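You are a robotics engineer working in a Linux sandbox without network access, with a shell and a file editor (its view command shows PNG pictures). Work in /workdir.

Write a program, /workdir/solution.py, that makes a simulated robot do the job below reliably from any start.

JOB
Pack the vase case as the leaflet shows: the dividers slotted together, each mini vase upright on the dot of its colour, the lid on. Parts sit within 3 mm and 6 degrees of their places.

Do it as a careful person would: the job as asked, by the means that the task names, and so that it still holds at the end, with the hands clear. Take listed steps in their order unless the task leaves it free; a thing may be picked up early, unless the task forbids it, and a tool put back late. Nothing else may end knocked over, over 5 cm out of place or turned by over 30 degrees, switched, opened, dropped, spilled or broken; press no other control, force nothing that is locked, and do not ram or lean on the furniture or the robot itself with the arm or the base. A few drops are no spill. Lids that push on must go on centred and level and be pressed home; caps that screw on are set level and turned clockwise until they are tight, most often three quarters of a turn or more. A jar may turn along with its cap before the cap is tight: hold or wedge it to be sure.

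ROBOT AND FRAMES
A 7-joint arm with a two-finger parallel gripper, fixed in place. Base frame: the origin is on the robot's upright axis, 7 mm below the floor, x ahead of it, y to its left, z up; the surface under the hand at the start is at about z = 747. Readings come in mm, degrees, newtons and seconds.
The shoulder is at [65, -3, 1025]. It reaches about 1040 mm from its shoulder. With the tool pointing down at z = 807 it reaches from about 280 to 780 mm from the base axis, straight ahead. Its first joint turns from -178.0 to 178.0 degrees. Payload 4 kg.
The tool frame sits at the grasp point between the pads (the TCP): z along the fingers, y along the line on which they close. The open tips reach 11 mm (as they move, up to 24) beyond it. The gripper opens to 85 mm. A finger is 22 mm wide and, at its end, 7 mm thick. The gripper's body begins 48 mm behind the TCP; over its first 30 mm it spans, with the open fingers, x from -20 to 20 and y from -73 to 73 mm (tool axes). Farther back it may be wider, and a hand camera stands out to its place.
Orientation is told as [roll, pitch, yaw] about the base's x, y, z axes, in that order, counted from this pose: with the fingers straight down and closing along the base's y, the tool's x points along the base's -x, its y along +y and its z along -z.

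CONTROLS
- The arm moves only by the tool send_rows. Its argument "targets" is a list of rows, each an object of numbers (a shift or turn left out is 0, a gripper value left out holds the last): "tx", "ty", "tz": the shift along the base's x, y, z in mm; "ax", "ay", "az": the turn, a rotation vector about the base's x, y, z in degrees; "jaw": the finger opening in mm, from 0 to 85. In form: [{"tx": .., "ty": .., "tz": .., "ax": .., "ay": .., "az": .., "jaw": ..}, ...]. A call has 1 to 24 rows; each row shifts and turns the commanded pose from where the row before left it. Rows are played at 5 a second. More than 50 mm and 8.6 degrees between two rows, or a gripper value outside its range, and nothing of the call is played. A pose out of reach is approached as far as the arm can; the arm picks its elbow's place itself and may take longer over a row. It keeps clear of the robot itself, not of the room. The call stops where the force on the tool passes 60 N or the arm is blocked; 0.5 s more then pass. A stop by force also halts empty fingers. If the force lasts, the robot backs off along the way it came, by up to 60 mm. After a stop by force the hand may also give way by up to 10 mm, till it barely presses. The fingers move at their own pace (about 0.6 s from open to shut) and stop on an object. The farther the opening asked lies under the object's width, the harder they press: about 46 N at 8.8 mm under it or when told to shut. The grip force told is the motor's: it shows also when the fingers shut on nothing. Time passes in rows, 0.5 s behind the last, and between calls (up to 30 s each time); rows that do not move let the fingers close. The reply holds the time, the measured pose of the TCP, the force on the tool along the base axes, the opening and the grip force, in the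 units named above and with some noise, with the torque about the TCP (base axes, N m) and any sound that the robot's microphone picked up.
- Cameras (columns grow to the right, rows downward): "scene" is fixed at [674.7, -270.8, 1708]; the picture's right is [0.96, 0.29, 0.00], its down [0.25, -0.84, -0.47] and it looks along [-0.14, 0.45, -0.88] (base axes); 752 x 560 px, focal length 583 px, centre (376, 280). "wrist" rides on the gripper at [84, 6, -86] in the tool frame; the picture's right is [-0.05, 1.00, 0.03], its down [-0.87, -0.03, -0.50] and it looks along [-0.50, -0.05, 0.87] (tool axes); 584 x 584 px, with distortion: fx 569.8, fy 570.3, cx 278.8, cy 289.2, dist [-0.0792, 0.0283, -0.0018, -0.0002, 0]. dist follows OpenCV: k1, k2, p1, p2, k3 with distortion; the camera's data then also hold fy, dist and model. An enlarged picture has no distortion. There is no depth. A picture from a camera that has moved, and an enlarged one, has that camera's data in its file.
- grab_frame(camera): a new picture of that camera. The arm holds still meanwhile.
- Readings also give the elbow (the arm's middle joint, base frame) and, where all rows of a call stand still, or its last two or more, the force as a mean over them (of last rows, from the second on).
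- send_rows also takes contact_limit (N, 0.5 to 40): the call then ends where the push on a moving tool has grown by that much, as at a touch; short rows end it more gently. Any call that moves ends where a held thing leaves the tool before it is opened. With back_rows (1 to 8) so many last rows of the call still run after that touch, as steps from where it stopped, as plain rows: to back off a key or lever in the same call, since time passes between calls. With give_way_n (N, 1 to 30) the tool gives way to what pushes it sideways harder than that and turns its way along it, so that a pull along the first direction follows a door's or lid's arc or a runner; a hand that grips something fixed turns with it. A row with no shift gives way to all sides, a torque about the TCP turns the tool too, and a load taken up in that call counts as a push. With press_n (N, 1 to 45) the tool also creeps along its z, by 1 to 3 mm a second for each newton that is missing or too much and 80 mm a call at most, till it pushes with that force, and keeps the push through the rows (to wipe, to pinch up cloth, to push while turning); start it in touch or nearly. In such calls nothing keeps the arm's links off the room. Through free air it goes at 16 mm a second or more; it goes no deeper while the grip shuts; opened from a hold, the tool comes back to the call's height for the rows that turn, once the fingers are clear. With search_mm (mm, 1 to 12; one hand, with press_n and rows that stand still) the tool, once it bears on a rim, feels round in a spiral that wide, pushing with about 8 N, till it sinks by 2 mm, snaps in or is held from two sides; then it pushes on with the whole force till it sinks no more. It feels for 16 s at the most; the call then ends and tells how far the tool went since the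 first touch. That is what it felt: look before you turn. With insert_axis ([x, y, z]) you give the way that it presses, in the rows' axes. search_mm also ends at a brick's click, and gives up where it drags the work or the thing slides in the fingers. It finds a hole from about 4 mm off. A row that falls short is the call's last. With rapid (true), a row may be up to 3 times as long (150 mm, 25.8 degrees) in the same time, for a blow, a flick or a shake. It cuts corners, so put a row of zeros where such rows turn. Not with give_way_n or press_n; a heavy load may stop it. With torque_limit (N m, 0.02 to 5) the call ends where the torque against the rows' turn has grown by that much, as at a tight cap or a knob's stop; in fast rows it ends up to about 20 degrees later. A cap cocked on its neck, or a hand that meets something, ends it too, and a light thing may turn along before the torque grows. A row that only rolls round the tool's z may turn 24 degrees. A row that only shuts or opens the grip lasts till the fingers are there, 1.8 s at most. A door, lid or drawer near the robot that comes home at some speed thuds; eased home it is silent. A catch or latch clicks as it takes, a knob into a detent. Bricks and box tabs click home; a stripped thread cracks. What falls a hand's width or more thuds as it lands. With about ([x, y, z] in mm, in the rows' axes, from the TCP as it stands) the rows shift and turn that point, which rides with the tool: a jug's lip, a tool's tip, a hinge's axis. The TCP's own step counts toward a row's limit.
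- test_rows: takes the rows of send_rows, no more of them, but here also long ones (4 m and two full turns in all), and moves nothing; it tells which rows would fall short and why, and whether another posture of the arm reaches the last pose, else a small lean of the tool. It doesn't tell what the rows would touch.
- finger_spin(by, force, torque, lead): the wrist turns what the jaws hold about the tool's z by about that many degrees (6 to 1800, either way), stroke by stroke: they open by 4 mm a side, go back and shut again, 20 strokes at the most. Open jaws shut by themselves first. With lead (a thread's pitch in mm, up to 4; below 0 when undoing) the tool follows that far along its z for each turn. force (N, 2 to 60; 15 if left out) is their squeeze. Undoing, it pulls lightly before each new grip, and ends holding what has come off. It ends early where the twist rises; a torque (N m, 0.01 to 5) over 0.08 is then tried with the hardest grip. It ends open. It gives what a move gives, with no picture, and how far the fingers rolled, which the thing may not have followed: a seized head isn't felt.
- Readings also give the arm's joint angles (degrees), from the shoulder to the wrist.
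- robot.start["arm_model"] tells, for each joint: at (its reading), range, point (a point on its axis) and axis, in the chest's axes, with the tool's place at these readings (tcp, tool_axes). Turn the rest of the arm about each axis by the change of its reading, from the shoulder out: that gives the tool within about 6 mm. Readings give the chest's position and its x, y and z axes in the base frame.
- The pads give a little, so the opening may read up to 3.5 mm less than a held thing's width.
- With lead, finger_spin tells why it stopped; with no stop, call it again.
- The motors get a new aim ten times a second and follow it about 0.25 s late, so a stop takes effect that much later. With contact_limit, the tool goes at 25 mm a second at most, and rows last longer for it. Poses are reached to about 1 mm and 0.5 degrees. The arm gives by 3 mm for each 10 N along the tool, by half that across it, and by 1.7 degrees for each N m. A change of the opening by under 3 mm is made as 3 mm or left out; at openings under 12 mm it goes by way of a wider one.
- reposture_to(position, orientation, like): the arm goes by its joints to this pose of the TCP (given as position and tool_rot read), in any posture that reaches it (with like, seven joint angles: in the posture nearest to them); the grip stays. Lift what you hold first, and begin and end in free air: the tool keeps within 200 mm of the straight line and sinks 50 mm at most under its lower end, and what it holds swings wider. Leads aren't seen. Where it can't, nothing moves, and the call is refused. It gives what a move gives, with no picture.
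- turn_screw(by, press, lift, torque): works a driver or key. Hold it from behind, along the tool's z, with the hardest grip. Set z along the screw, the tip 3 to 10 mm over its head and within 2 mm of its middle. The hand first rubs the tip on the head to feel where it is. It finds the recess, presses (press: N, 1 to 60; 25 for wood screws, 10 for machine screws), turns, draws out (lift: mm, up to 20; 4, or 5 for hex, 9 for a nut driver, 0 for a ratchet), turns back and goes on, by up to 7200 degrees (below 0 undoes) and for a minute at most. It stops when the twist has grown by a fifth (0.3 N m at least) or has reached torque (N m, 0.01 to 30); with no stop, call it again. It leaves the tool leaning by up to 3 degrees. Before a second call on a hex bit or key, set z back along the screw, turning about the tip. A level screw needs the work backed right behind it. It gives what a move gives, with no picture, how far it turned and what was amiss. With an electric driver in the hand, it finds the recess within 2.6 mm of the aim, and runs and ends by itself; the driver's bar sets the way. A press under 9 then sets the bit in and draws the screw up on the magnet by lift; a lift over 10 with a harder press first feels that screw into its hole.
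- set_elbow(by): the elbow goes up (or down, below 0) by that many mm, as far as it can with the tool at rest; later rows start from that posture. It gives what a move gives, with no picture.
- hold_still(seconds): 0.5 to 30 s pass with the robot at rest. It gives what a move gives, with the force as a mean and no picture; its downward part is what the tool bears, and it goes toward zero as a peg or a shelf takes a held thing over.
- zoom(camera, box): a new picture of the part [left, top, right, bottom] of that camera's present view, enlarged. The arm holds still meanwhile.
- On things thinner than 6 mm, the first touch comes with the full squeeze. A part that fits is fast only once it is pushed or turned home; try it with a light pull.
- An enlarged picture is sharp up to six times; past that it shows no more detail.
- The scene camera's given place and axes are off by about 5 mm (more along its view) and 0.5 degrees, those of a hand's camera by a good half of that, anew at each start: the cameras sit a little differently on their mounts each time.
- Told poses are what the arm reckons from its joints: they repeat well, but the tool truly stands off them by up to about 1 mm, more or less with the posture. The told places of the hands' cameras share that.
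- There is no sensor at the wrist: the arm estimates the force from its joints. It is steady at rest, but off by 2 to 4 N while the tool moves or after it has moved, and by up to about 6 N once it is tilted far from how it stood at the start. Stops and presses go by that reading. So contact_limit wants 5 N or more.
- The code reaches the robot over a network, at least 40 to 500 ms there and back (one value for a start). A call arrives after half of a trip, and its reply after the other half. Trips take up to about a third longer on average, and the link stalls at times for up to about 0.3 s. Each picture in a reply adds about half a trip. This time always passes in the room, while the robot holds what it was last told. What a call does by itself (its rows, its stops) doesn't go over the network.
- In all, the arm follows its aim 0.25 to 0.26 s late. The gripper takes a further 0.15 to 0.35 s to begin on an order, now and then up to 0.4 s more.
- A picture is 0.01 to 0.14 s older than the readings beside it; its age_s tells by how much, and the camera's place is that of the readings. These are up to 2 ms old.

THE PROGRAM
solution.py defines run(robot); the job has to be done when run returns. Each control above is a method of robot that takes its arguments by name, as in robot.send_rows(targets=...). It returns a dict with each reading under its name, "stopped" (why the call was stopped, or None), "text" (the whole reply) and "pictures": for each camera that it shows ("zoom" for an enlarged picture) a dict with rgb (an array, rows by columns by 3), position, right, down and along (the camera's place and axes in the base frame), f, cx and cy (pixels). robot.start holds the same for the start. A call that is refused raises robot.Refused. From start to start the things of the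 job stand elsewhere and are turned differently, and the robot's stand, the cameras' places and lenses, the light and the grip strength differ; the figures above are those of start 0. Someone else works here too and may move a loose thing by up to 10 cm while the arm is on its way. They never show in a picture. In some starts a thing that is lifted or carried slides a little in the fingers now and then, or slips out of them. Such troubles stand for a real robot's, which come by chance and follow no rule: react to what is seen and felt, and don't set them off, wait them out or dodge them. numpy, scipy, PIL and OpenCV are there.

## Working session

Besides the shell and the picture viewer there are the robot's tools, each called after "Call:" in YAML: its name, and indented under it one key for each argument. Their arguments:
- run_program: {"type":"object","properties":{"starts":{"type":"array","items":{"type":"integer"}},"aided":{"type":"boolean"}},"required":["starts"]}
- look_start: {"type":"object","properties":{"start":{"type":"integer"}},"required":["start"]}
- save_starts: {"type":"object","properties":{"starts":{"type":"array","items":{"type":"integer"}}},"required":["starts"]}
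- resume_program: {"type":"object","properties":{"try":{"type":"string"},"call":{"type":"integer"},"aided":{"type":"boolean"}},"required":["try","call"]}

Start 0 reads:
t: 0.0
position: [255.0, 382.8, 1054.7]
tool_rot: [0.0, 0.0, 0.0]
contact_force: [0.0, 0.0, 0.0]
torque: [0.0, 0.0, 0.0]
gripper_width: 85.2
finger_force: 0.1
joint angles: [61.2, 16.9, -2.2, 84.8, 0.6, 78.3, 116.5]
elbow: [123.1, 104.1, 1427.9]
chest position: [-0.2, -0.1, 1024.9]
chest axes: [[1.0, 0.0002, 0.0], [-0.0002, 1.0, 0.0], [0.0, 0.0, 1.0]]
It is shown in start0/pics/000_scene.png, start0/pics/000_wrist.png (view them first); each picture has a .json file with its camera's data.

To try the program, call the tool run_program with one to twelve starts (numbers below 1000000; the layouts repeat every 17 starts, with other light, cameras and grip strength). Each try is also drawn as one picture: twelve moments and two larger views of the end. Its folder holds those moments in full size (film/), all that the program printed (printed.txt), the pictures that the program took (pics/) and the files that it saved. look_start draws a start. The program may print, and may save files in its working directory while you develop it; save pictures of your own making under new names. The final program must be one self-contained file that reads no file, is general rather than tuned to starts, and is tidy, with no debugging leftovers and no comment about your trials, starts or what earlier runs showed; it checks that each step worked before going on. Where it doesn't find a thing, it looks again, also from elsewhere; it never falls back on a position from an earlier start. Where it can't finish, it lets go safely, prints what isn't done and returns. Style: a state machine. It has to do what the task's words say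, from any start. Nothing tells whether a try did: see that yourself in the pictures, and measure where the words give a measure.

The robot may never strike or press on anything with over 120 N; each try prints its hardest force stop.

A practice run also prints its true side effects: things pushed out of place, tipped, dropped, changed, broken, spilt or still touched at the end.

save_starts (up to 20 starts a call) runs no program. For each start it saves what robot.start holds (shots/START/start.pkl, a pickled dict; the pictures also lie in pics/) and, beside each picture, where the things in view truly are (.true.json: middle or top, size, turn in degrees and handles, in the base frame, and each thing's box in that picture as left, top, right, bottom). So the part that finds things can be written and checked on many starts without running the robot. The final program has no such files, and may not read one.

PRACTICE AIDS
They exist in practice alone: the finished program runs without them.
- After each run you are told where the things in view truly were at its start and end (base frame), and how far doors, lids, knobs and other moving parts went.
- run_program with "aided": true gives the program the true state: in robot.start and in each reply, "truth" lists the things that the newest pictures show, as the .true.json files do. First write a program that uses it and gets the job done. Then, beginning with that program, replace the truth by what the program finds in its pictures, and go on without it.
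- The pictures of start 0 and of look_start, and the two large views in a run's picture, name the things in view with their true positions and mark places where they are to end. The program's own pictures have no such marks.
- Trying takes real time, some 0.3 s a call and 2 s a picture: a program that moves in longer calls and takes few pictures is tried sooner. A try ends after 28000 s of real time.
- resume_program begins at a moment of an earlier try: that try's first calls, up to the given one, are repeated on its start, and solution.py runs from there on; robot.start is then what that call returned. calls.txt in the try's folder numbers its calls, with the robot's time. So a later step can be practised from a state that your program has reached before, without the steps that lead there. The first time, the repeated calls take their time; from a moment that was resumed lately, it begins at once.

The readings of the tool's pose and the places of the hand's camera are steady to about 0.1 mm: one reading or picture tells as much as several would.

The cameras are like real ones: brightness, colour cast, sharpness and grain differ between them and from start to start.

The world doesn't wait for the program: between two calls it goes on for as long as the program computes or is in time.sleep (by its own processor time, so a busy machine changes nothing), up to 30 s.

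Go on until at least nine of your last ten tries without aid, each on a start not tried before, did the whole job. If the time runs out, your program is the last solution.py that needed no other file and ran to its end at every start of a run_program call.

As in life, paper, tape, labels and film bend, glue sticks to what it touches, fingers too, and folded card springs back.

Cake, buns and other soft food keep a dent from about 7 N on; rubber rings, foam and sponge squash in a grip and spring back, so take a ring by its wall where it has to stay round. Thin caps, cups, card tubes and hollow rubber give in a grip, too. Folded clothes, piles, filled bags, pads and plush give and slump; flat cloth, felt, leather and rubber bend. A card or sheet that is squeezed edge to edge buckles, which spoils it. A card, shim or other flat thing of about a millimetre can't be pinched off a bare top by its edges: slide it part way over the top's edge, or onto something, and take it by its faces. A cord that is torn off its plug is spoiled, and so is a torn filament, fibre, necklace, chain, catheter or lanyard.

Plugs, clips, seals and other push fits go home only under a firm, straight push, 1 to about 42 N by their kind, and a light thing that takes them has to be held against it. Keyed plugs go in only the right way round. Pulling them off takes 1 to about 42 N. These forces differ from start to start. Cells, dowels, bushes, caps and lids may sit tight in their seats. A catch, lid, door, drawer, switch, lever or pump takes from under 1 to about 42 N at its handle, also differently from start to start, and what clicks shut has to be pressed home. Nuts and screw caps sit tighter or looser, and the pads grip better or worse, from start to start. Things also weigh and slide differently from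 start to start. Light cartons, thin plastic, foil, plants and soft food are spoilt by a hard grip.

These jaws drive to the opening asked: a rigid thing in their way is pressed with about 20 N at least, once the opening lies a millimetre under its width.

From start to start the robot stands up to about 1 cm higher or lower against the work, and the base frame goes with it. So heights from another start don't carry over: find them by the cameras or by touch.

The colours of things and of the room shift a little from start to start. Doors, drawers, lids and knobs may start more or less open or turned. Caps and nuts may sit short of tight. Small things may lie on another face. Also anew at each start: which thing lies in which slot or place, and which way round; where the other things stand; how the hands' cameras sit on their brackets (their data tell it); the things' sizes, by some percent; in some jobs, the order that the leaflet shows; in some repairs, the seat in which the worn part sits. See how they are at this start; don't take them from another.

View /workdir/start0/pics/000_scene.png

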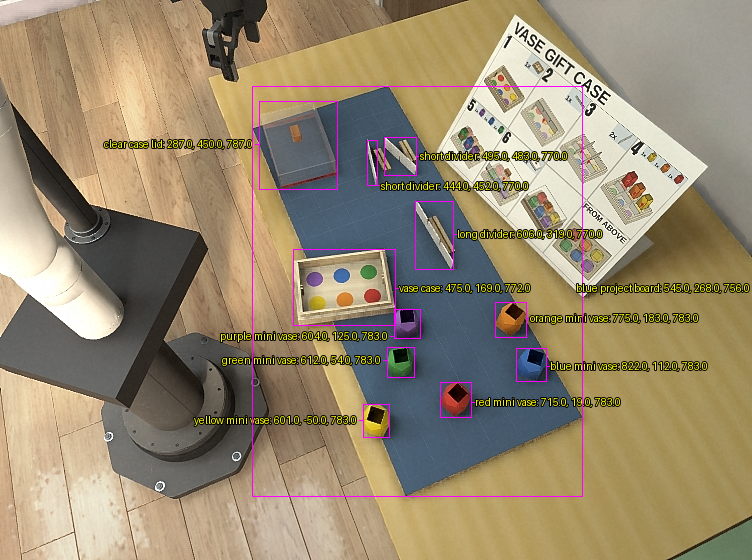

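View /workdir/start0/pics/000_wrist.png

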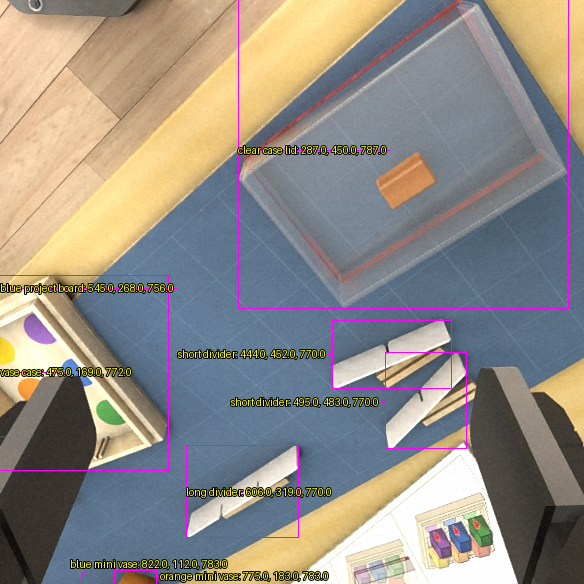

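```bash
cd /workdir; ls -laR . | head -50; for f in start0/pics/*.json; do echo $f; cat $f; done; nproc; free -g; python3 -c "import cv2,scipy,numpy;print(cv2.__version__,scipy.__version__,numpy.__version__)"; pip list 2>/dev/null
```

```text
.:
total 16
drwxr-xr-x  4 agent agent 4096 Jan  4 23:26 .
drwxr-xr-x 22 root  root  4096 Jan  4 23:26 ..
drwxr-xr-x  2 agent agent 4096 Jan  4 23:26 pics
drwxr-xr-x  3 agent agent 4096 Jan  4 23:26 start0

./pics:
total 8
drwxr-xr-x 2 agent agent 4096 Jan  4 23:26 .
drwxr-xr-x 4 agent agent 4096 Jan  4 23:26 ..

./start0:
total 12
drwxr-xr-x 3 agent agent 4096 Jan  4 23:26 .
drwxr-xr-x 4 agent agent 4096 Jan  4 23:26 ..
drwxr-xr-x 2 agent agent 4096 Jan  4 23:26 pics

./start0/pics:
total 1212
drwxr-xr-x 2 agent agent   4096 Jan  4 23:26 .
drwxr-xr-x 3 agent agent   4096 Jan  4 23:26 ..
-rw-r--r-- 1 agent agent    196 Jan  1  1970 000_scene.json
-rw-r--r-- 1 agent agent 678298 Jan  1  1970 000_scene.png
-rw-r--r-- 1 agent agent    277 Jan  1  1970 000_wrist.json
-rw-r--r-- 1 agent agent 541275 Jan  1  1970 000_wrist.png
start0/pics/000_scene.json
{"position": [674.7, -270.8, 1708.0], "right": [0.9577, 0.2877, 0.0], "down": [0.2537, -0.8446, -0.4714], "along": [-0.1356, 0.4515, -0.8819], "f": 582.7, "cx": 376.0, "cy": 280.0, "age_s": 0.044}start0/pics/000_wrist.json
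{"position": [171.2, 388.9, 1140.1], "right": [0.0491, 0.9982, -0.0328], "down": [0.8673, -0.0263, 0.4971], "along": [0.4954, -0.0529, -0.867], "f": 569.8, "cx": 278.8, "cy": 289.2, "fy": 570.3, "dist": [-0.0792, 0.0283, -0.0018, -0.0002, 0], "model": "radial", "age_s": 0.037}2
               total        used        free      shared  buff/cache   available
Mem:               3           0           3           0           0           3
Swap:              0           0           0
4.12.0 1.16.1 2.3.5
```

Call:
save_starts:
  starts: [0,1,2,3,4,5,6,7,8,9,10,11,12,13,14,15,16]

```text
shots/0: start.pkl, pics/000_scene.true.json, pics/000_wrist.true.json
shots/1: start.pkl, pics/000_scene.true.json, pics/000_wrist.true.json
shots/2: start.pkl, pics/000_scene.true.json, pics/000_wrist.true.json
shots/3: start.pkl, pics/000_scene.true.json, pics/000_wrist.true.json
shots/4: start.pkl, pics/000_scene.true.json, pics/000_wrist.true.json
shots/5: start.pkl, pics/000_scene.true.json, pics/000_wrist.true.json
shots/6: start.pkl, pics/000_scene.true.json, pics/000_wrist.true.json
shots/7: start.pkl, pics/000_scene.true.json, pics/000_wrist.true.json
shots/8: start.pkl, pics/000_scene.true.json, pics/000_wrist.true.json
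shots/9: start.pkl, pics/000_scene.true.json, pics/000_wrist.true.json
shots/10: start.pkl, pics/000_scene.true.json, pics/000_wrist.true.json
shots/11: start.pkl, pics/000_scene.true.json, pics/000_wrist.true.json
shots/12: start.pkl, pics/000_scene.true.json, pics/000_wrist.true.json
shots/13: start.pkl, pics/000_scene.true.json, pics/000_wrist.true.json
shots/14: start.pkl, pics/000_scene.true.json, pics/000_wrist.true.json
shots/15: start.pkl, pics/000_scene.true.json, pics/000_wrist.true.json
shots/16: start.pkl, pics/000_scene.true.json, pics/000_wrist.true.json
```

```bash
cd /workdir; ls -R shots/0; cat shots/0/pics/000_scene.true.json; echo; cat shots/1/pics/000_scene.true.json; echo; python3 -c "
import pickle
d=pickle.load(open('shots/0/start.pkl','rb'))
for k,v in d.items():
    if k=='pictures':
        for c,p in v.items(): print(c,{a:(b if a!='rgb' else b.shape) for a,b in p.items()})
    else: print(k,v)
"
```

```text
shots/0:
pics
start.pkl

shots/0/pics:
000_scene.json
000_scene.png
000_scene.true.json
000_wrist.json
000_wrist.png
000_wrist.true.json
{"time_s": 0.0, "things": [{"name": "vase case", "centre": [475.0, 169.0, 772.0], "size": [171.0, 121.0, 33.0], "yaw": -155.0, "tilt": 0, "foot_top_z": [756.0, 789.0], "box": [293, 249, 395, 325]}, {"name": "long divider", "centre": [606.0, 319.0, 770.0], "size": [148.0, 2.0, 29.0], "yaw": 131.0, "tilt": 0, "foot_top_z": [756.0, 785.0], "box": [415, 201, 453, 269]}, {"name": "short divider", "centre": [444.0, 452.0, 770.0], "size": [99.0, 2.0, 29.0], "yaw": 117.0, "tilt": 0, "foot_top_z": [756.0, 785.0], "box": [367, 140, 377, 185]}, {"name": "short divider", "centre": [495.0, 483.0, 770.0], "size": [99.0, 2.0, 29.0], "yaw": 146.0, "tilt": 0, "foot_top_z": [756.0, 785.0], "box": [384, 137, 416, 175]}, {"name":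 "red mini vase", "centre": [715.0, 19.0, 783.0], "size": [44.0, 44.0, 54.0], "yaw": -30.0, "tilt": 0, "foot_top_z": [756.0, 810.0], "box": [440, 382, 471, 417]}, {"name": "orange mini vase", "centre": [775.0, 183.0, 783.0], "size": [44.0, 44.0, 54.0], "yaw": -117.0, "tilt": 0, "foot_top_z": [756.0, 810.0], "box": [495, 302, 526, 337]}, {"name": "yellow mini vase", "centre": [601.0, -50.0, 783.0], "size": [44.0, 44.0, 54.0], "yaw": 179.0, "tilt": 0, "foot_top_z": [756.0, 810.0], "box": [363, 404, 389, 437]}, {"name": "green mini vase", "centre": [612.0, 54.0, 783.0], "size": [44.0, 44.0, 54.0], "yaw": -64.0, "tilt": 0, "foot_top_z": [756.0, 810.0], "box": [387, 347, 414, 377]}, {"name": "blue mini vase", "centre": [822.0, 112.0, 783.0], "size": [44.0, 44.0, 54.0], "yaw": 175.0, "tilt": 0, "foot_top_z": [756.0, 810.0], "box": [516, 348, 546, 381]}, {"name": "purple mini vase", "centre": [604.0, 125.0, 783.0], "size": [44.0, 44.0, 54.0], "yaw": -69.0, "tilt": 0, "foot_top_z": [756.0, 810.0], "box": [394, 309, 420, 338]}, {"name": "clear case lid", "centre": [287.0, 450.0, 787.0], "size": [166.0, 117.0, 62.0], "yaw": 124.0, "tilt": 0, "foot_top_z": [756.0, 818.0], "box": [259, 101, 337, 189]}, {"name": "blue project board", "centre": [545.0, 268.0, 756.0], "size": [805.0, 316.0, 16.0], "yaw": -51.0, "tilt": 0, "foot_top_z": [747.0, 764.0], "box": [252, 86, 582, 496]}]}
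{"time_s": 0.0, "things": [{"name": "vase case", "centre": [607.0, 268.0, 766.0], "size": [172.0, 122.0, 33.0], "yaw": -90.0, "tilt": 0, "foot_top_z": [750.0, 783.0], "box": [346, 239, 452, 338]}, {"name": "long divider", "centre": [686.0, 377.0, 764.0], "size": [150.0, 2.0, 29.0], "yaw": 135.0, "tilt": 0, "foot_top_z": [750.0, 779.0], "box": [445, 224, 489, 290]}, {"name": "short divider", "centre": [493.0, 485.0, 764.0], "size": [100.0, 2.0, 29.0], "yaw": 139.0, "tilt": 0, "foot_top_z": [750.0, 779.0], "box": [373, 177, 398, 215]}, {"name": "short divider", "centre": [536.0, 509.0, 764.0], "size": [100.0, 2.0, 29.0], "yaw": 138.0, "tilt": 0, "foot_top_z": [750.0, 779.0], "box": [398, 175, 424, 214]}, {"name": "red mini vase", "centre": [497.0, 154.0, 772.0], "size": [45.0, 45.0, 54.0], "yaw": -160.0, "tilt": 19, "foot_top_z": [739.0, 805.0], "box": [294, 292, 328, 332]}, {"name": "orange mini vase", "centre": [789.0, -54.0, 777.0], "size": [45.0, 45.0, 54.0], "yaw": -89.0, "tilt": 0, "foot_top_z": [750.0, 804.0], "box": [432, 470, 469, 520]}, {"name": "yellow mini vase", "centre": [676.0, 36.0, 777.0], "size": [45.0, 45.0, 54.0], "yaw": 132.0, "tilt": 0, "foot_top_z": [750.0, 804.0], "box": [374, 383, 405, 429]}, {"name": "green mini vase", "centre": [780.0, 259.0, 777.0], "size": [45.0, 45.0, 54.0], "yaw": 33.0, "tilt": 0, "foot_top_z": [750.0, 804.0], "box": [488, 294, 519, 334]}, {"name": "blue mini vase", "centre": [732.0, 163.0, 777.0], "size": [45.0, 45.0, 54.0], "yaw": -34.0, "tilt": 0, "foot_top_z": [750.0, 804.0], "box": [439, 328, 473, 373]}, {"name": "purple mini vase", "centre": [906.0, 138.0, 777.0], "size": [45.0, 45.0, 54.0], "yaw": 97.0, "tilt": 0, "foot_top_z": [750.0, 804.0], "box": [556, 378, 593, 423]}, {"name": "clear case lid", "centre": [333.0, 448.0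, 781.0], "size": [168.0, 118.0, 63.0], "yaw": -98.0, "tilt": 0, "foot_top_z": [750.0, 813.0], "box": [249, 146, 350, 227]}]}
stopped None
text t: 0.0
position: [255.0, 382.8, 1054.7]
tool_rot: [0.0, 0.0, 0.0]
contact_force: [0.0, 0.0, 0.0]
torque: [0.0, 0.0, 0.0]
gripper_width: 85.2
finger_force: 0.1
joint angles: [61.2, 16.9, -2.2, 84.8, 0.6, 78.3, 116.5]
elbow: [123.1, 104.1, 1427.9]
chest position: [-0.2, -0.1, 1024.9]
chest axes: [[1.0, 0.0002, 0.0], [-0.0002, 1.0, 0.0], [0.0, 0.0, 1.0]]
t 0.0
position [255.0, 382.8, 1054.7]
tool_rot [0.0, 0.0, 0.0]
contact_force [0.0, 0.0, 0.0]
torque [0.0, 0.0, 0.0]
gripper_width 85.2
finger_force 0.1
joint angles [61.2, 16.9, -2.2, 84.8, 0.6, 78.3, 116.5]
elbow [123.1, 104.1, 1427.9]
chest position [-0.2, -0.1, 1024.9]
chest axes [[1.0, 0.0002, 0.0], [-0.0002, 1.0, 0.0], [0.0, 0.0, 1.0]]
scene {'position': array([ 674.7, -270.8, 1708. ]), 'right': array([0.9577, 0.2877, 0.    ]), 'down': array([ 0.2537, -0.8446, -0.4714]), 'along': array([-0.1356,  0.4515, -0.8819]), 'f': 582.7, 'cx': 376.0, 'cy': 280.0, 'age_s': 0.044, 'rgb': (560, 752, 3)}
wrist {'position': array([ 171.2,  388.9, 1140.1]), 'right': array([ 0.0491,  0.9982, -0.0328]), 'down': array([ 0.8673, -0.0263,  0.4971]), 'along': array([ 0.4954, -0.0529, -0.867 ]), 'f': 569.8, 'cx': 278.8, 'cy': 289.2, 'fy': 570.3, 'dist': array([-0.0792,  0.0283, -0.0018, -0.0002,  0.    ]), 'model': 'radial', 'age_s': 0.037, 'rgb': (584, 584, 3)}
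arm_model {'at': [61.25, 16.87, -2.17, 84.82, 0.64, 78.31, 116.52], 'range': [[-175.0, 175.0], [-126.0, 126.0], [-175.0, 175.0], [2.0, 145.0], [-175.0, 175.0], [-117.0, 117.0], [-175.0, 175.0]], 'point': [[60.0, 0.0, -128.4], [64.7, -2.6, 0.0], [99.7, 47.9, 201.3], [123.3, 104.3, 402.7], [208.9, 289.7, 360.6], [255.1, 382.6, 339.2], [254.9, 382.7, 171.7]], 'axis': [[0.0, 0.0, 1.0], [-0.8767, 0.481, 0.0], [-0.1396, -0.2544, -0.957], [-0.8935, 0.4489, 0.011], [-0.4377, -0.8761, 0.2024], [-0.8946, 0.4469, 0.0], [-0.0001, -0.0003, 1.0]], 'slides': [False, False, False, False, False, False, False], 'tcp': [254.9, 382.7, 29.7], 'tool_axes': [[-1.0, 0.0004, -0.0001], [0.0004, 1.0, 0.0003], [0.0001, 0.0003, -1.0]]}
```

```bash
cd /workdir; mkdir -p v; python3 -c "
import cv2,numpy as np
ims=[cv2.imread(f'shots/{i}/pics/000_scene.png') for i in range(17)]
for i,m in enumerate(ims): cv2.putText(m,str(i),(10,30),0,1,(0,0,255),2); print(m.shape)
ims.append(ims[0]*0)
for k in range(3):
    s=ims[k*6:k*6+6]
    cv2.imwrite(f'v/m{k}.jpg',np.vstack([np.hstack(s[0:2]),np.hstack(s[2:4]),np.hstack(s[4:6])]))
"
```

```text
(560, 752, 3)
(560, 752, 3)
(560, 752, 3)
(560, 752, 3)
(560, 752, 3)
(560, 752, 3)
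(560, 752, 3)
(560, 752, 3)
(560, 752, 3)
(560, 752, 3)
(560, 752, 3)
(560, 752, 3)
(560, 752, 3)
(560, 752, 3)
(560, 752, 3)
(560, 752, 3)
(560, 752, 3)
```

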